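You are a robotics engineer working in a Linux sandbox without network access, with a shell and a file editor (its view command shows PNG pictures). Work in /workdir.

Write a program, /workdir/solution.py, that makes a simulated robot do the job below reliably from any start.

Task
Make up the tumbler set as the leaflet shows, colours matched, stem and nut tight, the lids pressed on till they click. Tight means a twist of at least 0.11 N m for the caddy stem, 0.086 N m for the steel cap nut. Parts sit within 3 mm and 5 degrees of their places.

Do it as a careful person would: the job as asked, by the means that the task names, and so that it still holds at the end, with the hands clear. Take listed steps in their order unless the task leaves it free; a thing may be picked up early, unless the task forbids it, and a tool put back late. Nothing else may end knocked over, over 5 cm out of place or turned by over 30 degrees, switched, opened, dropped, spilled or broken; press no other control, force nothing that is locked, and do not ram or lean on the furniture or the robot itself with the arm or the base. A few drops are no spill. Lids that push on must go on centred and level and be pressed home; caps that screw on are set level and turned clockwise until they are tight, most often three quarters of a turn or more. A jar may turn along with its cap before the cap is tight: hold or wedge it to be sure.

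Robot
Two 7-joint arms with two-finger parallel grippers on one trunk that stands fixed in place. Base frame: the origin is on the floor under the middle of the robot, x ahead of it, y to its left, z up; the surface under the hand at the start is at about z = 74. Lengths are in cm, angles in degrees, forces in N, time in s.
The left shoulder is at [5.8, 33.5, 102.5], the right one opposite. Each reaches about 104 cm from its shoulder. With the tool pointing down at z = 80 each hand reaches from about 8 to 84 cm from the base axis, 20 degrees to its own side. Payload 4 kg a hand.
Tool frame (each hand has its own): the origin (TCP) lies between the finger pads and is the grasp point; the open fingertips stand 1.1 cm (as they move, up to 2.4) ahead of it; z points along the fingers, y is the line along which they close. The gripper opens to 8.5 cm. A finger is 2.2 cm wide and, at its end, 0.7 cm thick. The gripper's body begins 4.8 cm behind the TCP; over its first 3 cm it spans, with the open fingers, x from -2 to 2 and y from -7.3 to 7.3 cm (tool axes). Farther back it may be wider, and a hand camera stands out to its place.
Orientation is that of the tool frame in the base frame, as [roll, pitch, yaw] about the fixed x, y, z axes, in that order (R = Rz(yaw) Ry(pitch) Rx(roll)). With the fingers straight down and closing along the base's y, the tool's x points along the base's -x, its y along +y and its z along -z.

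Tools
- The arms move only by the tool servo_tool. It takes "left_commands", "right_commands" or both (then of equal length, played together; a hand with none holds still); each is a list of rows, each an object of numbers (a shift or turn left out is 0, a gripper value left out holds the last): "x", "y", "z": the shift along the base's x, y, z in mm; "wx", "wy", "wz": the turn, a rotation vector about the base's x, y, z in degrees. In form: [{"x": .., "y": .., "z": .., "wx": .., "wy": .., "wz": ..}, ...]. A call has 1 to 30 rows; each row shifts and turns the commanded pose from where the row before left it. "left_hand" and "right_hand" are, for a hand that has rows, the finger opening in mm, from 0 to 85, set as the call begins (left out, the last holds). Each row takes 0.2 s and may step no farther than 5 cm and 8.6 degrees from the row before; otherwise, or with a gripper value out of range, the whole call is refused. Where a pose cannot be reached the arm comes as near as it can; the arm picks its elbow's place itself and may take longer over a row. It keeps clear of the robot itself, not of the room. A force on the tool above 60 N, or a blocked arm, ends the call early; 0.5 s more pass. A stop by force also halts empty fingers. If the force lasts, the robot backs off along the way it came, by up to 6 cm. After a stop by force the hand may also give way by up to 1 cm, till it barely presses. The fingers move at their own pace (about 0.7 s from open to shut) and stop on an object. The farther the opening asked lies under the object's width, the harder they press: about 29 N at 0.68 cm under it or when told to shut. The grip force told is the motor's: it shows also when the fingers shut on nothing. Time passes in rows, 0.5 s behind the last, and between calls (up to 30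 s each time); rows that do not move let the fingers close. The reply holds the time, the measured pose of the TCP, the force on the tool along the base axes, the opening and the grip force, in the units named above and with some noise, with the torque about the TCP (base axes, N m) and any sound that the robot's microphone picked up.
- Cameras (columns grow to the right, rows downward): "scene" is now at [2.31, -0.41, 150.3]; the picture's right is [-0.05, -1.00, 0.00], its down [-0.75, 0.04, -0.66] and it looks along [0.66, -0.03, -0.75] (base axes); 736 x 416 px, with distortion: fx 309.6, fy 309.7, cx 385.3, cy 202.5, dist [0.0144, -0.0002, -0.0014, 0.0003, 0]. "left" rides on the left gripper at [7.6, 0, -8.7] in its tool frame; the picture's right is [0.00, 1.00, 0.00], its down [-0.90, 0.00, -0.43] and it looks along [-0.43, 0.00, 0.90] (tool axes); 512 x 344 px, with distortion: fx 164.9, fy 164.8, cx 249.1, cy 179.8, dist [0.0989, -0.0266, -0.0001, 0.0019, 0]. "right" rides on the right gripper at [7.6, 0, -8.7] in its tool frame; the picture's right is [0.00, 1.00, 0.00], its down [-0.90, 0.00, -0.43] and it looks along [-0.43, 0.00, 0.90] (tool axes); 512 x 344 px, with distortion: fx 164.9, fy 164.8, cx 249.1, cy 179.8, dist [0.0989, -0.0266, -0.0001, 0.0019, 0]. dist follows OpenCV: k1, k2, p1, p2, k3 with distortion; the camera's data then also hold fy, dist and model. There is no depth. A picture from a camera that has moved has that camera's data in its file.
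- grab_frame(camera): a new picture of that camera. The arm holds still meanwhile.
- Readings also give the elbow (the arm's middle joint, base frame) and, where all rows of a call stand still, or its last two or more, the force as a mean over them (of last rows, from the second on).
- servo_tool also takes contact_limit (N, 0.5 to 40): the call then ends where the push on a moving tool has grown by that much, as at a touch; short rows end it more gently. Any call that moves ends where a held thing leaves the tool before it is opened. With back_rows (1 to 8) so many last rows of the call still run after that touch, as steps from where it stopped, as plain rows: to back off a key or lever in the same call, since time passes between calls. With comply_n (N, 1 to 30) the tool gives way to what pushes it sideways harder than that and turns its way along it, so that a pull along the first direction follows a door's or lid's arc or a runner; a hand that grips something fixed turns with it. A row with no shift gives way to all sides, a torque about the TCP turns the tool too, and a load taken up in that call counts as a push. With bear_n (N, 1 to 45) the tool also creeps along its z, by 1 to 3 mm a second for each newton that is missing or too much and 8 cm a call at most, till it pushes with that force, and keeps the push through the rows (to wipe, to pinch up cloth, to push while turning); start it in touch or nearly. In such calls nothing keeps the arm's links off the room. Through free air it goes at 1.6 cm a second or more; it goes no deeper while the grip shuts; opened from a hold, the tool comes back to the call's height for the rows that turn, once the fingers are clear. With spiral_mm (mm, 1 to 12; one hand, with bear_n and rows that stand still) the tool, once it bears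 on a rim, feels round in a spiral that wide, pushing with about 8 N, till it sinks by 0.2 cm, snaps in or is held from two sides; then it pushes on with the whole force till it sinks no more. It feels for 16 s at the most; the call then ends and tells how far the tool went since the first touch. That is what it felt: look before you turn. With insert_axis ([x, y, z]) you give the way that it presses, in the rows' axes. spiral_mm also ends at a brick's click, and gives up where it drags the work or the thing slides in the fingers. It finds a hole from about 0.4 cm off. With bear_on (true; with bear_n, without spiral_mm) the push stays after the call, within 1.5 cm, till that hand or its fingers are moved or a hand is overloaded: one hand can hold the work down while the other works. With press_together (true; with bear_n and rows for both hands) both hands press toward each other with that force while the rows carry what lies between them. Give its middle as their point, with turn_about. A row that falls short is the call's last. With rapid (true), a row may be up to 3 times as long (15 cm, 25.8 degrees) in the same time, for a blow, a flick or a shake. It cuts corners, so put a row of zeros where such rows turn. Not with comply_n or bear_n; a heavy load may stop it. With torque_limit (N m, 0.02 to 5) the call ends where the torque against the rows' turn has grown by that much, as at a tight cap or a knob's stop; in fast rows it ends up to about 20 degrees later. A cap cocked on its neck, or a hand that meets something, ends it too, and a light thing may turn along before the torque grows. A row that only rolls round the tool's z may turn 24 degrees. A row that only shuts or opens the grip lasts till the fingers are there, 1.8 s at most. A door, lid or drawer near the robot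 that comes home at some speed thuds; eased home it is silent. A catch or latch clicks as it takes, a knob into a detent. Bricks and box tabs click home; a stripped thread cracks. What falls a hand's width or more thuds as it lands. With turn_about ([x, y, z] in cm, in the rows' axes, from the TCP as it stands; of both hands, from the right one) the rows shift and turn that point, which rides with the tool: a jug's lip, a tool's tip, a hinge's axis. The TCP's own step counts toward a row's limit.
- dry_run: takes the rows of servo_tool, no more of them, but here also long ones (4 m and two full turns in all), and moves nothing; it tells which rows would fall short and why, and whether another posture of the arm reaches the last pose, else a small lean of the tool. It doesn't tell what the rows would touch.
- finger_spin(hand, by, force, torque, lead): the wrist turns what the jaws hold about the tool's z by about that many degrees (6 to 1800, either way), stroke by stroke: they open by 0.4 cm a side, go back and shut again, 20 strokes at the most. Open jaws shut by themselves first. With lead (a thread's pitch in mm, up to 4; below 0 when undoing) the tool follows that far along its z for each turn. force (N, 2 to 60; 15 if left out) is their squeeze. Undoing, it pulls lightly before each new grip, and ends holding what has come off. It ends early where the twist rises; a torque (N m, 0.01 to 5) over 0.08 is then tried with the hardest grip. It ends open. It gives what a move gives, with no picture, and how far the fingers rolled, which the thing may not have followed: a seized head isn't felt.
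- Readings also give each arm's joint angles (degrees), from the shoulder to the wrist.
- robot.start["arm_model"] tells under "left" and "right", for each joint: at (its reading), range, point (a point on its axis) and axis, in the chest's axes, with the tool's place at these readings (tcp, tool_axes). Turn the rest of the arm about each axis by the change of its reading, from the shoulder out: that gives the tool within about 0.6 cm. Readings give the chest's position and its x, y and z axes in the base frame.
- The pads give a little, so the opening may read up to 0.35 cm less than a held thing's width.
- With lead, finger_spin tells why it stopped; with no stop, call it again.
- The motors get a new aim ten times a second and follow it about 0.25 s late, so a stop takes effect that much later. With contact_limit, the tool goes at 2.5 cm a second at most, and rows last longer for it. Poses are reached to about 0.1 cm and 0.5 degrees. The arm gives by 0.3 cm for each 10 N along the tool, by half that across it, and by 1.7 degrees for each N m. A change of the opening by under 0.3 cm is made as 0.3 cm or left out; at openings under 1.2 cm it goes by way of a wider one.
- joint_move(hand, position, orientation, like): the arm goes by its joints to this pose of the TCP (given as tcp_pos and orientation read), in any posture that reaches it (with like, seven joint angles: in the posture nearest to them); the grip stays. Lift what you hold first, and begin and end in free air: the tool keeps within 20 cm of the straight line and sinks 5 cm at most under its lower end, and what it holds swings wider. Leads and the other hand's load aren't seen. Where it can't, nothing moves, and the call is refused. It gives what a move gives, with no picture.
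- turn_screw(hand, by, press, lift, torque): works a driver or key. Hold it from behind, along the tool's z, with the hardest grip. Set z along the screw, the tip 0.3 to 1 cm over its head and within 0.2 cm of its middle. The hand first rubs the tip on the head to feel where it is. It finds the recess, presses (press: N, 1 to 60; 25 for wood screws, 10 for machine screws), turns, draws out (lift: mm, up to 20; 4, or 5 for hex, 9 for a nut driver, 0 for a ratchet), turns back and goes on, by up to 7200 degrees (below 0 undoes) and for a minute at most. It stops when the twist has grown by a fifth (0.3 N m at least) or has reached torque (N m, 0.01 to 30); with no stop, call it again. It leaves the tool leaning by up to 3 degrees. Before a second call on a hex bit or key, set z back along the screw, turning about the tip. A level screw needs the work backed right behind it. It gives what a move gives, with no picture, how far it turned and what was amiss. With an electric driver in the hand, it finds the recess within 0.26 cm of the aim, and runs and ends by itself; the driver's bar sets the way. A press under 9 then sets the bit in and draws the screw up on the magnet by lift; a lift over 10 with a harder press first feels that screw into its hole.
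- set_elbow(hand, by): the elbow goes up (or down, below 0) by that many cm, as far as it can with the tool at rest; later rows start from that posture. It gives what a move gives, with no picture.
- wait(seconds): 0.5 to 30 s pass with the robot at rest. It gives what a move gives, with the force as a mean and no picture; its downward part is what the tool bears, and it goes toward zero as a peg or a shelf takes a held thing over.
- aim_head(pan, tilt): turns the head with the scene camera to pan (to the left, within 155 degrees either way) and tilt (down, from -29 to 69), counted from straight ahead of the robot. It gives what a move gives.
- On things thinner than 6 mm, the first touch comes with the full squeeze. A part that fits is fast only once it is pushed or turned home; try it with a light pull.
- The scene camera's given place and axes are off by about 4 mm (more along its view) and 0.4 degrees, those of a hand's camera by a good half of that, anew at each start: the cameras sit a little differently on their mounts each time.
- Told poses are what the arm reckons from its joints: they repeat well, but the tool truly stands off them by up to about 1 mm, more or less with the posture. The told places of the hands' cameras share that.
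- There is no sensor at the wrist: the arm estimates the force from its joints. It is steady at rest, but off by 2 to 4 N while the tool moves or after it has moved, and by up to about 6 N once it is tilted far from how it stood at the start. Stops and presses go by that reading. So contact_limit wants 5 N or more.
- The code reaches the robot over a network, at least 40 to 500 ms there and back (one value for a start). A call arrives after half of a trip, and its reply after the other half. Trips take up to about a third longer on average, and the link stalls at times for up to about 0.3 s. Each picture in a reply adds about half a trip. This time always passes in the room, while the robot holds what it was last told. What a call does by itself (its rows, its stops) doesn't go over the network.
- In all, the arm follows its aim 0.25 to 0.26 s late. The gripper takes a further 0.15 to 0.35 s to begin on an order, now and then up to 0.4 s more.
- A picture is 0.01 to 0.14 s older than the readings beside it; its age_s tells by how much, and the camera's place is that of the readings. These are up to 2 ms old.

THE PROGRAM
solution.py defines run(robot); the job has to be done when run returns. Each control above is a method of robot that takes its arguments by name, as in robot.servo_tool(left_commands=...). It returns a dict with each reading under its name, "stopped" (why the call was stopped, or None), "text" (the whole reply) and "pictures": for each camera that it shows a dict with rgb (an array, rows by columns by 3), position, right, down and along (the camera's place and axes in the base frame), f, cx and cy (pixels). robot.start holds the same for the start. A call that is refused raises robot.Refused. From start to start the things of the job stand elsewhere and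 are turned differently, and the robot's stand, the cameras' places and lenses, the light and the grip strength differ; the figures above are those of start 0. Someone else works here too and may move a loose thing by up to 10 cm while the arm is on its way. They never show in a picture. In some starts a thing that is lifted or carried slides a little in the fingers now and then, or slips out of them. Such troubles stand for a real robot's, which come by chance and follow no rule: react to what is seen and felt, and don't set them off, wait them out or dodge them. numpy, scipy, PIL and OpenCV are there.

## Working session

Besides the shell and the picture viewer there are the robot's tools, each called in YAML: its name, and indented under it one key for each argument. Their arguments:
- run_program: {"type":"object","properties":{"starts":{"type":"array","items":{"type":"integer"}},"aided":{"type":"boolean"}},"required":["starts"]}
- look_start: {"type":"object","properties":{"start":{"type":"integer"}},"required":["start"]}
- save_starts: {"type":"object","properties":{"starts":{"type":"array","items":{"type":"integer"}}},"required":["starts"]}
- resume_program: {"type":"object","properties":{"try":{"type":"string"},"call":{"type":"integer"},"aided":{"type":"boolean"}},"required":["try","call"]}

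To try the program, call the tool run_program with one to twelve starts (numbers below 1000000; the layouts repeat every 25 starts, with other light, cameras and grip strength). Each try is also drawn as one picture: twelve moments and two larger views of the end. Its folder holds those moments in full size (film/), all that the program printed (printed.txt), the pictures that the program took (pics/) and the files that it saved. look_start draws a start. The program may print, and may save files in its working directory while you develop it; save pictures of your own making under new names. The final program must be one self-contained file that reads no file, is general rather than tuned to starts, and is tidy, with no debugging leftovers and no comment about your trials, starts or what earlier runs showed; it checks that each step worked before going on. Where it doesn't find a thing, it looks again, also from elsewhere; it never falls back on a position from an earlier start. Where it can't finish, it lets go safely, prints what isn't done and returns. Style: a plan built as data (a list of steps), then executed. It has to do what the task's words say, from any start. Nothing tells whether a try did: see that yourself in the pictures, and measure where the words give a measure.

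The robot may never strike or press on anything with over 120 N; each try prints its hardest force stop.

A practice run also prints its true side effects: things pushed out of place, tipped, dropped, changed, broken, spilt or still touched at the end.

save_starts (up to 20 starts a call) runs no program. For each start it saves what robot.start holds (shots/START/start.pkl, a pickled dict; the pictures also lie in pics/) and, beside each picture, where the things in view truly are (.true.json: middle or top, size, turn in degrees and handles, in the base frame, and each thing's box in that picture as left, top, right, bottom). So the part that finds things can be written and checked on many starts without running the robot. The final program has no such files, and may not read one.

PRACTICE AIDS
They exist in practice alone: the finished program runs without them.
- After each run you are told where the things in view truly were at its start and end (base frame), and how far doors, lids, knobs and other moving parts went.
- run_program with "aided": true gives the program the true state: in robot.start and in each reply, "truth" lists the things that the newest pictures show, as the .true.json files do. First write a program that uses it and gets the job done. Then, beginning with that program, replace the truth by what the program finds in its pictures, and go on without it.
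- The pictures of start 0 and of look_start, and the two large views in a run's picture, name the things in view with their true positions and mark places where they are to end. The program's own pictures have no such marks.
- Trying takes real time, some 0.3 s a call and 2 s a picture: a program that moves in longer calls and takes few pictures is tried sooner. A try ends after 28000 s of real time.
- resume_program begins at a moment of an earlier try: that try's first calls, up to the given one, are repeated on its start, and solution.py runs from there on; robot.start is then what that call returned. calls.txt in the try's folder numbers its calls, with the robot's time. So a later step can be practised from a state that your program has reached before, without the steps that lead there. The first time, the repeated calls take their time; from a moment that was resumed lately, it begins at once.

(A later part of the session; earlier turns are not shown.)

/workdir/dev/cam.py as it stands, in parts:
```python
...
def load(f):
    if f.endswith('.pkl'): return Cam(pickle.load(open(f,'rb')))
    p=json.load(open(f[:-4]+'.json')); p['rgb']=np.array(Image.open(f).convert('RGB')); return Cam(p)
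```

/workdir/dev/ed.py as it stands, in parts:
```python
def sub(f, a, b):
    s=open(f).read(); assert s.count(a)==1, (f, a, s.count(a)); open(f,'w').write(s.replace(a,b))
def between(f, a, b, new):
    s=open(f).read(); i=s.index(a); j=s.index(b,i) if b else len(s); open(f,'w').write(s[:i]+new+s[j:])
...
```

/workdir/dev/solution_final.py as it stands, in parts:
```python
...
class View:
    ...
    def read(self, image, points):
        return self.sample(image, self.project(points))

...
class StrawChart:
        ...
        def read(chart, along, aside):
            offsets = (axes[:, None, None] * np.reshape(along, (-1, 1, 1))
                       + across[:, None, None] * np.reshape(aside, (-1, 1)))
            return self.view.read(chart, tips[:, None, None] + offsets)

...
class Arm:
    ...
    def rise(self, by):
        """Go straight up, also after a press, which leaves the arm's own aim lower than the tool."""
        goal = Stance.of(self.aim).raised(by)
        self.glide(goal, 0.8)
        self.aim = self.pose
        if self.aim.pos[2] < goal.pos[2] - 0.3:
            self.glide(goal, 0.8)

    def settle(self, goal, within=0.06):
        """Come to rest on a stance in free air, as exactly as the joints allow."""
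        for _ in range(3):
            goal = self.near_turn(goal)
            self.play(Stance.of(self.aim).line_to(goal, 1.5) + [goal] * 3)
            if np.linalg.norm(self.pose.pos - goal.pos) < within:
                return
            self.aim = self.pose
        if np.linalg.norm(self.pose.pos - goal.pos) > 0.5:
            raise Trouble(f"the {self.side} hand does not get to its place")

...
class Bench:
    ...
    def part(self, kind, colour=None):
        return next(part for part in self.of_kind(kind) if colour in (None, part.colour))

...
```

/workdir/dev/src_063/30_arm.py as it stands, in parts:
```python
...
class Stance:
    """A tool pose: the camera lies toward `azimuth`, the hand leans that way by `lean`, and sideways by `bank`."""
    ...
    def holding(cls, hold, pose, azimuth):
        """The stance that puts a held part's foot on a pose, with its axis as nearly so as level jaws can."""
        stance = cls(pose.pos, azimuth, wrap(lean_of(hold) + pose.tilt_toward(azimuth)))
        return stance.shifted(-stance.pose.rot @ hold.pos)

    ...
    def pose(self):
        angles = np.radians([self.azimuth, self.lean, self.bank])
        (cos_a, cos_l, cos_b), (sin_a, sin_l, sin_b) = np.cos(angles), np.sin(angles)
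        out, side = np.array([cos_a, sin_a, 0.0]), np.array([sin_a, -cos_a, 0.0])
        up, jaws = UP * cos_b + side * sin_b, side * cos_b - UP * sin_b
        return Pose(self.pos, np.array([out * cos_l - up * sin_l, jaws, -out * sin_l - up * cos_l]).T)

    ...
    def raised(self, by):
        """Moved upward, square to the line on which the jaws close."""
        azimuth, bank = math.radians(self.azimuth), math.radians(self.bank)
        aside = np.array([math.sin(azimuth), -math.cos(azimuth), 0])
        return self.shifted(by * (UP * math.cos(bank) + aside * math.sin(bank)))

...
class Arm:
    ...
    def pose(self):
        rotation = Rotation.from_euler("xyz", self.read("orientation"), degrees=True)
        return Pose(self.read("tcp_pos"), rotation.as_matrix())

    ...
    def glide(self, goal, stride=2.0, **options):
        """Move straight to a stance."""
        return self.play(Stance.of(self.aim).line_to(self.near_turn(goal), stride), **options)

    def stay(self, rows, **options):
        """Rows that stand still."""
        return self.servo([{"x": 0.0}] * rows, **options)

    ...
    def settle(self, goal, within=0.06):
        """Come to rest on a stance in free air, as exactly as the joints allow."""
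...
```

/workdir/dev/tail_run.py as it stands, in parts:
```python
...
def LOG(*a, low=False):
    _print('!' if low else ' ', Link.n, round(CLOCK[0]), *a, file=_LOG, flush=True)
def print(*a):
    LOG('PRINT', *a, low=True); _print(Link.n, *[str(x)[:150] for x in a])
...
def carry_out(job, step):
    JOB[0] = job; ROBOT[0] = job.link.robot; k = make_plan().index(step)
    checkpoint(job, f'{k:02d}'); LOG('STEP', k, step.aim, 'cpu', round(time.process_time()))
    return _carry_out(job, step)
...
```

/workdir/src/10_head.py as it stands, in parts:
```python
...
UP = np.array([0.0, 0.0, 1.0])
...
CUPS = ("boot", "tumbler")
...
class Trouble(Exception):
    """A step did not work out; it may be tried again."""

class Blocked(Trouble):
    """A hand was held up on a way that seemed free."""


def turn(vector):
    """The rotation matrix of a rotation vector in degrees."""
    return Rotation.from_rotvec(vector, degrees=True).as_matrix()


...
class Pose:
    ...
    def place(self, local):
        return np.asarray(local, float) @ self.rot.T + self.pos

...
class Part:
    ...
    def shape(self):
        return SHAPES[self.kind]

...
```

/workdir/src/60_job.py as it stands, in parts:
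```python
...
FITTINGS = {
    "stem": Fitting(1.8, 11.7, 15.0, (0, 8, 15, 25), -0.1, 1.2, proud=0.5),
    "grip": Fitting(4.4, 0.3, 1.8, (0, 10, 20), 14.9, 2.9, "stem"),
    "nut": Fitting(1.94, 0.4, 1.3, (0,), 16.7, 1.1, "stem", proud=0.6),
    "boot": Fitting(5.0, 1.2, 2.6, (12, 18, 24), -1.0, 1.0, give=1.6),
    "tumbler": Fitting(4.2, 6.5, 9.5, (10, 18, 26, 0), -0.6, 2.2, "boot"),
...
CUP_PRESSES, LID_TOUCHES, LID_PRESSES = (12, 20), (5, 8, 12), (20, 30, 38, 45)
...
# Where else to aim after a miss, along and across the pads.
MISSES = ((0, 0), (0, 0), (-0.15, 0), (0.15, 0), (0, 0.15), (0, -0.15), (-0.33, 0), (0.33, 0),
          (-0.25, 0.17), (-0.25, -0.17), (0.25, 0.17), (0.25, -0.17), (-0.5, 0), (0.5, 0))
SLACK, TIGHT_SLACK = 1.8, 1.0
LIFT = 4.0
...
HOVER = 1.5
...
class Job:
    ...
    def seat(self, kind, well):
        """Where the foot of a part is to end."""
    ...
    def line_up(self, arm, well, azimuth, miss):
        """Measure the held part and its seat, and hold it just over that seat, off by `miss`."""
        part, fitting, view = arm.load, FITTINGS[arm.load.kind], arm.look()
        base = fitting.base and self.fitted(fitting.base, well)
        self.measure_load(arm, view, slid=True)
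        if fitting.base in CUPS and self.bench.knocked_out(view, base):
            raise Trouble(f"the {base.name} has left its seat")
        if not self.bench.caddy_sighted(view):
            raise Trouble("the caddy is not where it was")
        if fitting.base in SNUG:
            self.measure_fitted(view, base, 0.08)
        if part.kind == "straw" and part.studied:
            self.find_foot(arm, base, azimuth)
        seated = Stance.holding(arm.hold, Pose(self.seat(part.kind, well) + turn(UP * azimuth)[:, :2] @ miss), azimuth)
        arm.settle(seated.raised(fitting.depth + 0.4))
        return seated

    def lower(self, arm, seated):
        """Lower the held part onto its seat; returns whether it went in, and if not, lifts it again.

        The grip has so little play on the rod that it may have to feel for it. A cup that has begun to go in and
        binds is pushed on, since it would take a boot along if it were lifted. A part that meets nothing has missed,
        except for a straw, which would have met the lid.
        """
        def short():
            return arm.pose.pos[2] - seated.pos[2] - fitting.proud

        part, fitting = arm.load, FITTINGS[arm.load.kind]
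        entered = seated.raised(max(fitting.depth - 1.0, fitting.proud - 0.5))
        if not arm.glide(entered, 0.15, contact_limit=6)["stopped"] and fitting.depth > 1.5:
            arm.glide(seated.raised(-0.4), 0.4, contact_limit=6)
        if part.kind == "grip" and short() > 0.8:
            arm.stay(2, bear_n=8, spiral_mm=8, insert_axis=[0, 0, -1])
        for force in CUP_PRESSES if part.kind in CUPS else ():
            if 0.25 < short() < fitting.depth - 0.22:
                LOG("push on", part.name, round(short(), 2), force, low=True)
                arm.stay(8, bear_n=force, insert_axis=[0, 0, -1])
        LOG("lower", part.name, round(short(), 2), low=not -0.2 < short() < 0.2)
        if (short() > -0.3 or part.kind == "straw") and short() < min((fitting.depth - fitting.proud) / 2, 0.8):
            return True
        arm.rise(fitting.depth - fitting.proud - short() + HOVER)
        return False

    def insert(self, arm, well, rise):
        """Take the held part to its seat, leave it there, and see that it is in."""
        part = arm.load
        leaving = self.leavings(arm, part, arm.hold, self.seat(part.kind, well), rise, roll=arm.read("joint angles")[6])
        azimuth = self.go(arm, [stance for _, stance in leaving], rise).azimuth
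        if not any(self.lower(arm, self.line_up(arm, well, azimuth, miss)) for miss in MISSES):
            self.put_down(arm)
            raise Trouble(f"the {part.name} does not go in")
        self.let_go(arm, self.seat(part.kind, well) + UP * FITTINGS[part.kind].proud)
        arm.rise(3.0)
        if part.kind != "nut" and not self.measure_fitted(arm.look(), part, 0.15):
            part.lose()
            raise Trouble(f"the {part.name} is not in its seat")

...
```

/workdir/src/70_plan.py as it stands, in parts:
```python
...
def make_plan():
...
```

```bash
cd /workdir && grep -n "class Trouble" -A8 src/10_head.py && python - <<'EOF'
exec(open('dev/ed.py').read())
s=open(H).read()
i=s.index('class Blocked'); j=s.index('\n\n\n',i)
open(H,'w').write(s[:j]+'''


class Unsettled(Trouble):
    """Something keeps a hand from coming to rest on its place."""'''+s[j:])
sub(A,'raise Trouble(f"the {self.side} hand does not get to its place")','raise Unsettled(f"the {self.side} hand does not get to its place")')
sub(J,'''        if (short() > -0.3 or part.kind == "straw") and short() < min((fitting.depth - fitting.proud) / 2, 0.8):
            return True
''','''        if short() < 3.0 if part.kind == "straw" else -0.3 < short() < min((fitting.depth - fitting.proud) / 2, 0.8):
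            return True
''')
sub(J,'''    def insert(self, arm, well, rise):
''','''    def get_in(self, arm, well, azimuth):
        """Lower the held part at one aim after another; returns whether it went in.

        If it touches while it should still hover, it has slid in the fingers, and no other aim will do better.
        """
        try:
            return any(self.lower(arm, self.line_up(arm, well, azimuth, miss)) for miss in MISSES)
        except Unsettled:
            arm.rise(HOVER)
            return False

    def insert(self, arm, well, rise):
''')
sub(J,'''        if not any(self.lower(arm, self.line_up(arm, well, azimuth, miss)) for miss in MISSES):
''','''        if not self.get_in(arm, well, azimuth):
''')
EOF
grep -n "class Trouble" -A12 src/10_head.py; grep -n "    def lower" -A28 src/60_job.py
cat > dev/e_slid.py <<'EOF'

# the first stem and the first two straws are believed to sit higher in the fingers than they do
_pick = Job.pick
def _slid_pick(job, part, arm, hold, stances):
    _pick(job, part, arm, hold, stances)
    y = [t for t in job.link.robot.start['truth'] if t['name'] == 'tumbler caddy'][0]['centre'][1]
    job.slid = getattr(job, 'slid', {'stem': [1.2 if y > 3 else 0.9 if y > -1 else 0.55], 'straw': [0.9, 1.3]})
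    if arm.load and job.slid.get(part.kind):
        by = job.slid[part.kind].pop(0); arm.hold = arm.hold @ Pose(UP * by); LOG('INJECT', part.kind, by, low=True)
Job.pick = _slid_pick
EOF
bash dev/build.sh dev/tail_run.py dev/e_slid.py
```

```text
95:class Trouble(Exception):
96-    """A step did not work out; it may be tried again."""
97-
98-
99-class Blocked(Trouble):
100-    """A hand was held up on a way that seemed free."""
101-
102-
103-def turn(vector):
95:class Trouble(Exception):
96-    """A step did not work out; it may be tried again."""
97-
98-
99-class Blocked(Trouble):
100-    """A hand was held up on a way that seemed free."""
101-
102-
103-class Unsettled(Trouble):
104-    """Something keeps a hand from coming to rest on its place."""
105-
106-
107-def turn(vector):
812:    def lower(self, arm, seated):
813-        """Lower the held part onto its seat; returns whether it went in, and if not, lifts it again.
814-
815-        The grip has so little play on the rod that it may have to feel for it. A cup that has begun to go in and
816-        binds is pushed on, since it would take a boot along if it were lifted. A part that meets nothing has missed,
817-        except for a straw, which would have met the lid.
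818-        """
819-        def short():
820-            return arm.pose.pos[2] - seated.pos[2] - fitting.proud
821-
822-        part, fitting = arm.load, FITTINGS[arm.load.kind]
823-        entered = seated.raised(max(fitting.depth - 1.0, fitting.proud - 0.5))
824-        if not arm.glide(entered, 0.15, contact_limit=6)["stopped"] and fitting.depth > 1.5:
825-            arm.glide(seated.raised(-0.4), 0.4, contact_limit=6)
826-        if part.kind == "grip" and short() > 0.8:
827-            arm.stay(2, bear_n=8, spiral_mm=8, insert_axis=[0, 0, -1])
828-        for force in CUP_PRESSES if part.kind in CUPS else ():
829-            if 0.25 < short() < fitting.depth - 0.22:
830-                LOG("push on", part.name, round(short(), 2), force, low=True)
831-                arm.stay(8, bear_n=force, insert_axis=[0, 0, -1])
832-        LOG("lower", part.name, round(short(), 2), low=not -0.2 < short() < 0.2)
833-        if short() < 3.0 if part.kind == "straw" else -0.3 < short() < min((fitting.depth - fitting.proud) / 2, 0.8):
834-            return True
835-        arm.rise(fitting.depth - fitting.proud - short() + HOVER)
836-        return False
837-
838-    def get_in(self, arm, well, azimuth):
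839-        """Lower the held part at one aim after another; returns whether it went in.
840-
```

run_program:
  starts: [171,161,174]
  aided: true

```text
start 171: the program ran to its end; ended at 1776 s after 1001 calls; force stops 0; side effects: none; picture: runs/064_start171/film.png
truly, at the start (base frame, cm): tumbler caddy middle [67.6, 5.0, 75.6], turned -90.0 degrees; teal silicone boot middle [61.7, 40.7, 75.9], turned -162.0 degrees; teal tumbler middle [68.4, 30.5, 79.3], turned -90.0 degrees; steel straw middle [76.0, -11.9, 81.7], turned -95.0 degrees; orange silicone boot middle [52.1, 34.4, 75.9], turned 92.0 degrees; orange tumbler middle [76.1, 30.5, 79.3], turned -90.0 degrees; steel straw middle [75.5, -17.1, 81.7], turned -95.0 degrees; green silicone boot middle [60.9, 27.5, 75.9], turned -90.0 degrees; green tumbler middle [53.4, 45.1, 79.3], turned -24.0 degrees; steel straw middle [75.1, -22.3, 81.7], turned -95.0 degrees; purple silicone boot middle [53.3, 25.9, 75.9], turned 133.0 degrees; purple tumbler middle [74.9, 42.7, 79.3], turned -31.0 degrees; steel straw middle [74.6, -27.5, 81.7], turned -95.0 degrees; round caddy grip middle [64.5, -41.1, 74.9], turned -41.0 degrees; teal tumbler lid middle [65.0, -31.8, 75.4], turned 104.0 degrees; orange tumbler lid middle [62.9, -12.3, 75.4], turned -95.0 degrees
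truly, at the end (base frame, cm): tumbler caddy middle [58.0, 5.1, 75.6], turned -91.0 degrees; teal silicone boot middle [53.6, 9.6, 76.5], turned 70.0 degrees; teal tumbler middle [53.6, 9.6, 80.3], turned -39.0 degrees; steel straw middle [62.6, 9.5, 83.2], turned -170.0 degrees; orange silicone boot middle [53.5, 0.8, 76.5], turned 124.0 degrees; orange tumbler middle [53.5, 0.9, 80.3], turned -119.0 degrees; steel straw middle [62.5, 0.7, 83.2], turned -53.0 degrees; green silicone boot middle [62.4, 0.7, 76.5], turned -78.0 degrees; green tumbler middle [62.4, 0.7, 80.3], turned -24.0 degrees; steel straw middle [53.4, 0.9, 83.2], turned -49.0 degrees; purple silicone boot middle [62.5, 9.4, 76.5], turned 126.0 degrees; purple tumbler middle [62.6, 9.4, 80.3], turned -85.0 degrees; steel straw middle [53.5, 9.6, 83.2], turned -49.0 degrees; round caddy grip middle [58.0, 5.2, 92.0], turned -14.0 degrees; teal tumbler lid middle [53.6, 9.6, 85.3], turned 139.0 degrees; orange tumbler lid middle [53.5, 0.9, 85.3], turned 33.0 degrees
89 set the stem on its stud: the stem does not go in
592 put the far left tumbler in: the purple tumbler slipped out of the fingers
689 put the near left tumbler in: the teal tumbler slipped out of the fingers
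720 put the near left tumbler in: the teal tumbler slipped out of the fingers
1001 The tumbler set is made up.

start 161: the program ran to its end; ended at 218 s after 134 calls; force stops 0; side effects: tb stem is still touched; picture: runs/064_start161/film.png
truly, at the start (base frame, cm): tumbler caddy middle [67.6, 0.0, 75.6], turned -90.0 degrees; teal silicone boot middle [62.6, 30.9, 75.9], turned -78.0 degrees; teal tumbler middle [69.5, 25.2, 79.3], turned -103.0 degrees; steel straw middle [74.0, -16.8, 81.7], turned -93.0 degrees; orange silicone boot middle [53.2, 37.7, 75.9], turned 56.0 degrees; orange tumbler middle [76.1, 25.5, 79.3], turned -90.0 degrees; steel straw middle [73.7, -22.0, 81.7], turned -93.0 degrees; green silicone boot middle [60.9, 22.5, 75.9], turned -90.0 degrees; green tumbler middle [64.6, 40.0, 79.3], turned 110.0 degrees; steel straw middle [73.5, -27.2, 81.7], turned -93.0 degrees; purple silicone boot middle [53.0, 23.1, 75.9], turned -13.0 degrees; purple tumbler middle [76.1, 32.3, 79.3], turned -78.0 degrees; steel straw middle [73.2, -32.4, 81.7], turned -93.0 degrees; round caddy grip middle [66.8, -32.2, 75.5], turned -175.0 degrees; teal tumbler lid middle [56.4, -30.8, 75.4], turned 170.0 degrees; orange tumbler lid middle [64.6, -16.6, 75.4], turned 87.0 degrees
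truly, at the end (base frame, cm): tumbler caddy middle [69.7, 0.0, 75.6], turned -78.0 degrees; teal silicone boot middle [62.6, 30.9, 75.9], turned -78.0 degrees; teal tumbler middle [69.5, 25.2, 79.3], turned -103.0 degrees; steel straw middle [74.0, -16.9, 81.7], turned -93.0 degrees; orange silicone boot middle [53.2, 37.7, 75.9], turned 56.0 degrees; orange tumbler middle [76.1, 25.5, 79.3], turned -90.0 degrees; steel straw middle [73.7, -22.1, 81.7], turned -93.0 degrees; green silicone boot middle [60.9, 22.5, 75.9], turned -90.0 degrees; green tumbler middle [64.6, 40.0, 79.3], turned 110.0 degrees; steel straw middle [73.4, -27.2, 81.7], turned -93.0 degrees; purple silicone boot middle [53.0, 23.1, 75.9], turned -13.0 degrees; purple tumbler middle [76.1, 32.3, 79.3], turned -78.0 degrees; steel straw middle [73.2, -32.4, 81.7], turned -93.0 degrees; round caddy grip middle [66.8, -32.2, 75.5], turned -175.0 degrees; teal tumbler lid middle [56.4, -30.8, 75.4], turned 170.0 degrees; orange tumbler lid middle [64.6, -16.6, 75.4], turned 87.0 degrees
82 set the stem on its stud: the caddy is not where it was
86 set the stem on its stud: the caddy is not to be found
89 set the stem on its stud: the caddy is not to be found
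92 set the stem on its stud: the caddy is not to be found
95 set the stem on its stud: the caddy is not to be found
98 set the stem on its stud: the caddy is not to be found
102 take the hands away: the right hand does not get to its place
110 take the hands away: the right hand does not get to its place
116 take the hands away: the right hand does not get to its place
122 take the hands away: the right hand does not get to its place
128 take the hands away: the right hand does not get to its place
134 take the hands away: the right hand does not get to its place
134 Not done: set the stem on its stud; screw the stem tight; slide the grip on; set the cap nut on; screw the cap nut tight; put the far left boot in; pu

start 174: the program ran to its end; ended at 2227 s after 1143 calls; force stops 0; side effects: none; picture: runs/064_start174/film.png
truly, at the start (base frame, cm): tumbler caddy middle [66.4, -1.3, 75.6], turned -85.0 degrees; teal silicone boot middle [60.1, 31.0, 75.9], turned 160.0 degrees; teal tumbler middle [68.4, 25.5, 79.3], turned -90.0 degrees; steel straw middle [76.0, -16.6, 81.7], turned -90.0 degrees; orange silicone boot middle [52.5, 37.1, 75.9], turned 101.0 degrees; orange tumbler middle [82.5, 25.6, 78.7], turned 33.0 degrees; steel straw middle [76.0, -21.8, 81.7], turned -90.0 degrees; green silicone boot middle [60.9, 22.5, 75.9], turned -90.0 degrees; green tumbler middle [68.4, 36.5, 79.3], turned -90.0 degrees; steel straw middle [76.0, -27.0, 81.7], turned -90.0 degrees; purple silicone boot middle [53.4, 22.5, 75.9], turned -90.0 degrees; purple tumbler middle [74.8, 33.0, 79.3], turned -179.0 degrees; steel straw middle [75.9, -32.2, 81.7], turned -90.0 degrees; round caddy grip middle [70.1, -30.1, 75.5], turned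 116.0 degrees; teal tumbler lid middle [60.9, -35.7, 75.4], turned 53.0 degrees; orange tumbler lid middle [70.3, -16.3, 75.4], turned -6.0 degrees
truly, at the end (base frame, cm): tumbler caddy middle [57.9, -1.5, 75.6], turned -81.0 degrees; teal silicone boot middle [52.9, 2.2, 76.5], turned 126.0 degrees; teal tumbler middle [53.0, 2.3, 80.3], turned -122.0 degrees; steel straw middle [61.6, 3.7, 83.2], turned -140.0 degrees; orange silicone boot middle [54.2, -6.5, 76.5], turned 141.0 degrees; orange tumbler middle [54.2, -6.4, 80.3], turned 62.0 degrees; steel straw middle [63.0, -5.0, 83.2], turned -113.0 degrees; green silicone boot middle [63.0, -5.1, 76.5], turned -69.0 degrees; green tumbler middle [63.0, -5.1, 80.3], turned 30.0 degrees; steel straw middle [54.2, -6.4, 83.2], turned -40.0 degrees; purple silicone boot middle [61.6, 3.6, 76.5], turned -79.0 degrees; purple tumbler middle [61.6, 3.7, 80.3], turned 128.0 degrees; steel straw middle [53.0, 2.3, 83.2], turned -50.0 degrees; round caddy grip middle [57.9, -1.5, 92.0], turned 125.0 degrees; teal tumbler lid middle [53.0, 2.3, 85.3], turned 78.0 degrees; orange tumbler lid middle [54.2, -6.4, 85.3], turned 30.0 degrees
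140 set the stem on its stud: the stem does not go in
1143 The tumbler set is made up.
```

```bash
cd /workdir; sed -n '/STEP 1/,$p' runs/064_start161/log.txt | head -100 | cut -c1-175 | sed 's/    \. //; s/contact_limit/cl/'; for s in 171 174; do echo == $s; grep -E "INJECT|lower (stem|straw)|put down|PRINT" runs/064_start$s/log.txt | cut -c1-60 | tr '\n' ';'; done
```

```text
  49 95 STEP 1 set the stem on its stud cpu 8
  50 99 servo r {'right_hand': 85.0} [41.85, -51.94, 104.03] F [2.3, -2.0, -2.9] w 8.52 0.1 
  51 102 servo l  [41.99, 52.0, 103.92] F [-1.6, -1.0, -0.7] w 8.52 0.0 
  51 102 route right [[42, -52, 104, 135, 0, 0], [67, -40, 96, 134, 8, 0], [73, -38, 93, 136, 8, 0]]
  52 106 servo r  [72.6, -38.2, 92.87] F [0.3, -2.0, -0.5] w 8.52 0.0 
  53 108 servo r  [72.59, -38.2, 92.86] F [0.2, -2.0, -0.5] w 8.52 0.1 
  54 108 sight stem [-0.02 -0.01 -0.  ] 0.0 0.93
  55 110 servo r {'right_hand': 36.0} [72.59, -38.2, 92.92] F [0.0, -1.5, -0.7] w 3.56 0.2 
  56 113 servo r {'cl': 10} [72.61, -38.21, 89.35] F [1.2, -1.2, -2.2] w 3.56 0.0 
  57 114 servo r  [72.62, -38.2, 88.86] F [0.1, 1.2, -2.0] w 3.56 0.1 
  58 116 servo r  [72.75, -38.25, 88.78] F [1.0, 0.1, -0.9] w 3.56 0.1 
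  59 117 servo r  [72.72, -38.23, 88.9] F [1.1, 0.1, -2.5] w 3.56 0.1 
  60 119 servo r {'right_hand': 0.0} [72.71, -38.24, 88.89] F [1.1, 0.0, -2.5] w 1.8 42.9 
  60 119 grip stem right [ 72.72 -38.27  88.84 135.62   8.     0.  ] 1.8 42.9
  61 119 load stem 0.95 91 [ 0.04 -0.01 -0.  ] 0.11
  62 122 servo r  [72.7, -38.33, 92.88] F [0.8, -0.8, -1.4] w 1.8 42.6 
! 62 122 INJECT stem 0.9
  62 122 route right [[73, -38, 93, 136, 8, 0], [71, -37, 93, 131, 8, 0], [58, 0, 92, 180, 8, 0]]
  63 127 servo r  [57.56, 0.02, 92.2] F [0.8, 0.2, -1.4] w 1.8 43.2 
  64 128 servo r  [57.57, -0.0, 92.21] F [0.7, 0.3, -1.3] w 1.8 43.3 
  65 128 load stem 0.95 79 [0.09 0.02 0.01] 0.49
  65 128   far 0.84 83 [0.62 0.02 0.29] 6.81
  65 128 caddy 0 [-0.01 -0.01 -0.  ] 0.0 1.0 178
  66 130 servo r  [57.58, 0.01, 91.14] F [1.5, 0.1, -2.0] w 1.8 42.4 
  67 132 servo r  [57.59, 0.04, 91.04] F [2.1, -0.3, -2.3] w 1.8 42.2 
  68 133 servo r {'cl': 6} [57.69, 0.02, 90.93] F [1.9, -0.3, -1.3] w 1.8 43.1 stopped in row 5 (right hand): touch
! 68 133 lower stem 0.95
  69 134 servo r  [57.6, 0.08, 92.18] F [1.5, 0.2, -2.6] w 1.8 42.9 
  70 134 load stem 0.92 79 [-0.15  0.   -0.02] 0.6
  70 134   far 0.88 82 [0.69 0.01 0.29] 6.93
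  70 134 caddy 0 [-0.12 -0.02 -0.  ] -0.4 1.0 179
  71 136 servo r  [57.46, -0.09, 91.13] F [0.7, 0.0, -1.8] w 1.8 42.5 
  72 138 servo r  [57.55, -0.0, 91.07] F [0.2, -0.5, -2.1] w 1.8 42.6 
  73 139 servo r  [57.48, 0.01, 91.07] F [-1.4, -0.7, -2.1] w 1.8 42.5 
  74 141 servo r {'cl': 6} [57.53, 0.01, 90.9] F [0.7, 0.4, -2.0] w 1.8 42.4 stopped in row 6 (right hand): touch
! 74 141 lower stem 0.9
  75 142 servo r  [57.5, -0.04, 92.26] F [0.4, -2.6, -2.7] w 1.8 42.8 
  76 142 load stem 0.94 79 [0.1  0.02 0.01] 0.73
  76 142   far 0.8 82 [0.81 0.01 0.39] 7.95
  76 142 caddy 0 [-0.01 -0.04 -0.  ] -0.5 1.0 179
  77 144 servo r  [57.64, -0.01, 91.56] F [1.3, -1.7, 5.3] w 1.8 43.0 
  78 145 servo r  [57.65, 0.02, 91.56] F [1.0, -1.8, 12.9] w 1.8 43.1 
  79 147 servo r  [57.56, -0.07, 90.62] F [0.7, 0.4, 6.1] w 1.76 42.6 
  80 148 servo r {'cl': 6} [57.55, -0.09, 90.62] F [1.3, 1.3, -0.2] w 1.76 42.7 stopped in row 5 (right hand): touch
! 80 148 lower stem 0.62
  81 149 servo r  [57.55, -0.25, 92.12] F [0.3, -2.1, -6.6] w 1.76 42.7 
  82 149 load stem 0.92 77 [-0.18  0.   -0.02] 1.04
  82 149   far 0.89 75 [0.76 0.01 0.7 ] 6.85
! 82 149 caddy 0 [ 0.42 -0.11 -0.  ] 1.5 0.53 176
! 82 149 caddy 0 [ 0.54 -0.2  -0.  ] 1.9 0.52 177
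! 82 149 PRINT set the stem on its stud: the caddy is not where it was
  83 151 servo r  [57.48, -0.14, 95.21] F [1.0, 1.4, -6.0] w 1.76 43.0 
  83 151 route right [[57, 0, 95, -180, 8, 0], [63, 0, 100, -195, 12, 0]]
  84 153 servo r  [63.08, -0.12, 99.99] F [0.2, -2.7, -6.3] w 1.76 43.5 
  85 154 servo r  [63.07, -0.12, 99.99] F [0.1, -2.7, -6.4] w 1.76 42.7 
! 86 154 caddy 0 [ 0.16 -0.34 -0.  ] -2.6 0.2 192
! 86 154 caddy 0 [0.35 0.88 0.  ] -14.9 0.21 192
! 86 154 caddy 0 [-0.01 -0.04  0.  ] -11.1 0.28 182
! 86 154 caddy 0 [ 0.81 -1.34  0.  ] -1.7 0.29 173
! 86 154 PRINT set the stem on its stud: the caddy is not to be found
  86 154 route right [[63, 0, 100, 165, 12, 0], [63, 0, 100, 165, 12, 0]]
  87 157 servo r  [62.98, -0.04, 99.95] F [1.5, -2.8, -5.0] w 1.76 43.0 
  88 158 servo r  [62.99, -0.05, 99.95] F [1.6, -2.9, -4.9] w 1.76 43.0 
! 89 158 caddy 0 [ 0.05 -0.23 -0.  ] -2.7 0.23 192
! 89 158 caddy 0 [0.31 1.13 0.  ] -15.7 0.2 192
! 89 158 caddy 0 [ 0.02  0.25 -0.  ] -11.0 0.27 182
! 89 158 caddy 0 [ 0.62 -0.87 -0.  ] -2.8 0.31 173
! 89 158 PRINT set the stem on its stud: the caddy is not to be found
  89 158 route right [[63, 0, 100, 165, 12, 0], [63, 0, 100, 165, 12, 0]]
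  90 160 servo r  [62.99, -0.04, 100.03] F [1.4, -1.0, -6.3] w 1.76 42.6 
  91 162 servo r  [63.0, -0.04, 100.03] F [1.5, -0.9, -6.4] w 1.76 42.9 
! 92 162 caddy 0 [0.26 0.01 0.  ] -3.6 0.18 192
! 92 162 caddy 0 [0.76 1.16 0.  ] -12.1 0.15 192
! 92 162 caddy 0 [ 0.43  0.09 -0.  ] -3.4 0.33 173
! 92 162 caddy 0 [ 1.38 -0.45 -0.  ] 8.5 0.28 160
! 92 162 PRINT set the stem on its stud: the caddy is not to be found
  92 162 route right [[63, 0, 100, 165, 12, 0], [63, 0, 100, 165, 12, 0]]
  93 164 servo r  [63.01, -0.04, 99.99] F [1.3, -0.9, -5.5] w 1.76 43.0 
  94 166 servo r  [63.01, -0.04, 100.01] F [1.3, -0.9, -5.5] w 1.76 42.7 
! 95 166 caddy 0 [ 0.23 -0.09 -0.  ] -3.3 0.18 192
! 95 166 caddy 0 [0.58 1.78 0.  ] -16.4 0.19 192
! 95 166 caddy 0 [-0.01 -0.01 -0.  ] -12.2 0.25 181
! 95 166 caddy 0 [ 0.55 -1.19 -0.  ] -3.4 0.24 173
! 95 166 PRINT set the stem on its stud: the caddy is not to be found
  95 166 route right [[63, 0, 100, 165, 12, 0], [63, 0, 100, 165, 12, 0]]
  96 168 servo r  [62.94, -0.03, 99.97] F [1.0, -1.4, -6.3] w 1.76 43.0 
  97 169 servo r  [62.95, -0.04, 99.98] F [0.9, -1.4, -6.3] w 1.76 43.3 
! 98 169 caddy 0 [-0.2  -0.22 -0.  ] -2.2 0.15 192
! 98 169 caddy 0 [1.96 1.63 0.  ] 6.5 0.22 187
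! 98 169 caddy 0 [ 0. -0. -0.] -18.1 0.26 183
! 98 169 caddy 0 [0.05 0.06 0.  ] -18.2 0.27 183
! 98 169 PRINT set the stem on its stud: the caddy is not to be found
  98 169 CHECKPOINT 26
  98 169 STEP 26 take the hands away cpu 16
  98 169 route right [[63, 0, 100, 165, 12, 0], [70, 0, 89, 200, 9, 0]]
  99 173 servo r  [69.57, 0.16, 90.6] F [-9.0, -3.9, 13.0] w 1.76 42.8 
  100 174 servo r  [69.57, 0.16, 90.6] F [-9.1, -3.9, 13.0] w 1.76 42.8 
  101 176 servo r  [69.81, 0.23, 89.79] F [-8.0, 3.6, 18.3] w 1.76 42.7 
  102 177 servo r  [69.82, 0.22, 89.78] F [-8.0, 6.4, 24.9] w 1.76 42.8 
! 102 177 PRINT take the hands away: the right hand does not get to its place
== 171
! 61 119 INJECT stem 1.2;! 69 133 lower stem 0.62;! 74 140 lower stem 0.64;! 85 155 put down stem [ 54.  -18.9  74.6] 0 [  54.15  -18.9;! 89 162 PRINT set the stem on its stud: the stem does not g;! 106 189 lower stem 0.74;  112 198 lower stem 0.05;! 592 956 PRINT put the far left tumbler in: the purple tumb;! 689 1144 PRINT put the near left tumbler in: the teal tumb;! 720 1204 PRINT put the near left tumbler in: the teal tumb;! 756 1288 put down teal tumbler [ 54.   -18.87  74.6 ] 11 [;! 919 1598 INJECT straw 0.9;! 927 1623 lower straw 0.84;! 947 1662 INJECT straw 1.3;! 953 1678 lower straw 1.25;  976 1724 lower straw -0.02;  996 1767 lower straw -0.05;! 1001 1776 PRINT The tumbler set is made up.;== 174
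! 63 119 INJECT stem 0.55;! 69 132 lower stem 0.52;! 73 138 lower stem 0.51;! 79 147 lower stem 0.5;! 83 152 lower stem 1.14;! 89 160 lower stem 1.13;! 93 165 lower stem 1.06;! 99 173 lower stem 1.09;! 103 178 lower stem 1.07;! 108 184 lower stem 1.05;! 112 189 lower stem 1.01;! 116 194 lower stem 1.0;! 121 200 lower stem 0.99;! 126 207 lower stem 0.96;! 132 215 lower stem 0.95;! 136 221 put down stem [52.   10.54 74.  ] 0 [  51.81   10.;! 140 230 PRINT set the stem on its stud: the stem does not ;  158 267 lower stem 0.01;! 680 1213 put down green tumbler [52.   10.63 74.  ] 0 [ 51;! 924 1721 INJECT straw 0.9;! 931 1739 lower straw 0.87;! 949 1780 INJECT straw 1.3;! 955 1807 put down straw [52.   10.74 74.  ] 0 [  51.68   1;! 1009 1940 put down straw [56.   22.74 74.6 ] -89 [54.39 20;! 1070 2083 lower straw 10.06;! 1078 2094 lower straw 10.11;! 1084 2102 lower straw 10.11;  1091 2116 lower straw 0.08;  1115 2167 lower straw -0.06;  1138 2217 lower straw 0.0;! 1143 2227 PRINT The tumbler set is made up.;
```

```bash
cd /workdir && cp dev/src_063/30_arm.py src/30_arm.py && python - <<'EOF'
exec(open('dev/ed.py').read())
sub(H,'''class Unsettled(Trouble):
    """Something keeps a hand from coming to rest on its place."""


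''','')
sub(J,'''MISSES = ((0, 0), (0, 0), (-0.15, 0), (0.15, 0), (0, 0.15), (0, -0.15), (-0.33, 0), (0.33, 0),
          (-0.25, 0.17), (-0.25, -0.17), (0.25, 0.17), (0.25, -0.17), (-0.5, 0), (0.5, 0))
''','''MISSES = ((0, 0), (0, 0), (-0.15, 0), (0.15, 0), (0, 0.15), (0, -0.15), (-0.33, 0), (0, 0), (0.33, 0),
          (-0.25, 0.17), (-0.25, -0.17), (0.25, 0.17), (0.25, -0.17), (-0.5, 0), (0.5, 0))
''')
sub(J,'''        """Measure the held part and its seat, and hold it just over that seat, off by `miss`."""''',
'''        """Measure the held part and its seat; returns the stance that has it on that seat, off by `miss`."""''')
between(J,'''        seated = Stance.holding(arm.hold, Pose(self.seat(part.kind, well) + turn''','    def insert(self, arm, well, rise):',
'''        return Stance.holding(arm.hold, Pose(self.seat(part.kind, well) + turn(UP * azimuth)[:, :2] @ miss), azimuth)

    def touch_down(self, arm, seated):
        """Come to rest just over the seat, and go down from there until the held part touches.

        The camera does not show whether a slender part has slid along its length, so that feels its way from the start.
        """
        fitting = FITTINGS[arm.load.kind]
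        over, entered = seated.raised(fitting.depth + 0.4), seated.raised(max(fitting.depth - 1.0, fitting.proud - 0.5))
        if arm.load.shape.slender and arm.glide(over, 0.15, contact_limit=7)["stopped"]:
            return
        arm.settle(over)
        if not arm.glide(entered, 0.15, contact_limit=6)["stopped"] and fitting.depth > 1.5:
            arm.glide(seated.raised(-0.4), 0.4, contact_limit=6)

    def lower(self, arm, seated):
        """Lower the held part onto its seat; returns whether it went in, and if not, lifts it again.

        The grip has so little play on the rod that it may have to feel for it. A cup that has begun to go in and
        binds is pushed on, since it would take a boot along if it were lifted. A part that meets nothing has missed,
        except for a straw, which would have met the lid. One that stops above the seat's rim has slid by that much.
        """
        def short():
            return arm.pose.pos[2] - seated.pos[2] - fitting.proud

        part, fitting = arm.load, FITTINGS[arm.load.kind]
        self.touch_down(arm, seated)
        if part.kind == "grip" and short() > 0.8:
            arm.stay(2, bear_n=8, spiral_mm=8, insert_axis=[0, 0, -1])
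        for force in CUP_PRESSES if part.kind in CUPS else ():
            if 0.25 < short() < fitting.depth - 0.22:
                LOG("push on", part.name, round(short(), 2), force, low=True)
                arm.stay(8, bear_n=force, insert_axis=[0, 0, -1])
        LOG("lower", part.name, round(short(), 2), low=not -0.2 < short() < 0.2)
        rim = fitting.depth - fitting.proud
        least, most = (-math.inf, 3.0) if part.kind == "straw" else (-0.3, min(rim / 2, 0.8))
        if least < short() < most:
            return True
        if part.shape.slender and short() > rim + 0.2:
            arm.hold = arm.hold @ Pose(UP * (rim - short()))
        arm.rise(max(rim - short(), 0) + HOVER)
        return False

''')
sub(J,'''        if not self.get_in(arm, well, azimuth):
''','''        if not any(self.lower(arm, self.line_up(arm, well, azimuth, miss)) for miss in MISSES):
''')
EOF
bash dev/build.sh; python dev/lint.py; grep -n "def slender" -A3 src/10_head.py; diff -r dev/src_063 src | grep -v "^<" | head -30 | cut -c1-100
cat > dev/e_slid.py <<'EOF'

# the first stem and the straws are believed to sit higher in the fingers than they do
_pick = Job.pick
def _slid_pick(job, part, arm, hold, stances):
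    _pick(job, part, arm, hold, stances)
    job.slid = getattr(job, 'slid', {'stem': [SLIDES[which(job.link.robot)]], 'straw': [0.9, 1.3, 0.6, 1.1]})
    if arm.load and job.slid.get(part.kind):
        by = job.slid[part.kind].pop(0); arm.hold = arm.hold @ Pose(UP * by); LOG('INJECT', part.kind, by, low=True)
Job.pick = _slid_pick
SLIDES = (0.45, 0.7, 0.9, 1.2)
def which(robot):
    return int(abs(robot.start['left_tcp_pos'][0]) * 100 + 0.5) % 4
def run(robot):
    job, plan = Job(robot), make_plan()
    for step in plan[:2]:
        if not carry_out(job, step):
            print('gave up'); return
    print('first steps done')
EOF
bash dev/build.sh dev/tail_run.py dev/e_slid.py
```

```text
unused run
2883 lines; over 120: 0 over 125: 0 max 120
[]
58:    def slender(self):
59-        return self.height > 8 * self.radius
60-
61-    def resting(self, place, azimuth, tilt):
diff -r dev/src_063/10_head.py src/10_head.py
9c9
---
> from itertools import dropwhile, islice, permutations, product
diff -r dev/src_063/60_job.py src/60_job.py
77c77,78
---
> MISSES = ((0, 0), (0, 0), (-0.15, 0), (0.15, 0), (0, 0.15), (0, -0.15), (-0.33, 0), (0, 0), (0.33,
>           (-0.25, 0.17), (-0.25, -0.17), (0.25, 0.17), (0.25, -0.17), (-0.5, 0), (0.5, 0))
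795c796
---
>         """Measure the held part and its seat; returns the stance that has it on that seat, off by
807,809c808,821
---
>         return Stance.holding(arm.hold, Pose(self.seat(part.kind, well) + turn(UP * azimuth)[:, :2
> 
>     def touch_down(self, arm, seated):
>         """Come to rest just over the seat, and go down from there until the held part touches.
> 
>         The camera does not show whether a slender part has slid along its length, so that feels i
>         """
>         fitting = FITTINGS[arm.load.kind]
>         over, entered = seated.raised(fitting.depth + 0.4), seated.raised(max(fitting.depth - 1.0,
>         if arm.load.shape.slender and arm.glide(over, 0.15, contact_limit=7)["stopped"]:
>             return
>         arm.settle(over)
>         if not arm.glide(entered, 0.15, contact_limit=6)["stopped"] and fitting.depth > 1.5:
>             arm.glide(seated.raised(-0.4), 0.4, contact_limit=6)
816c828
---
```

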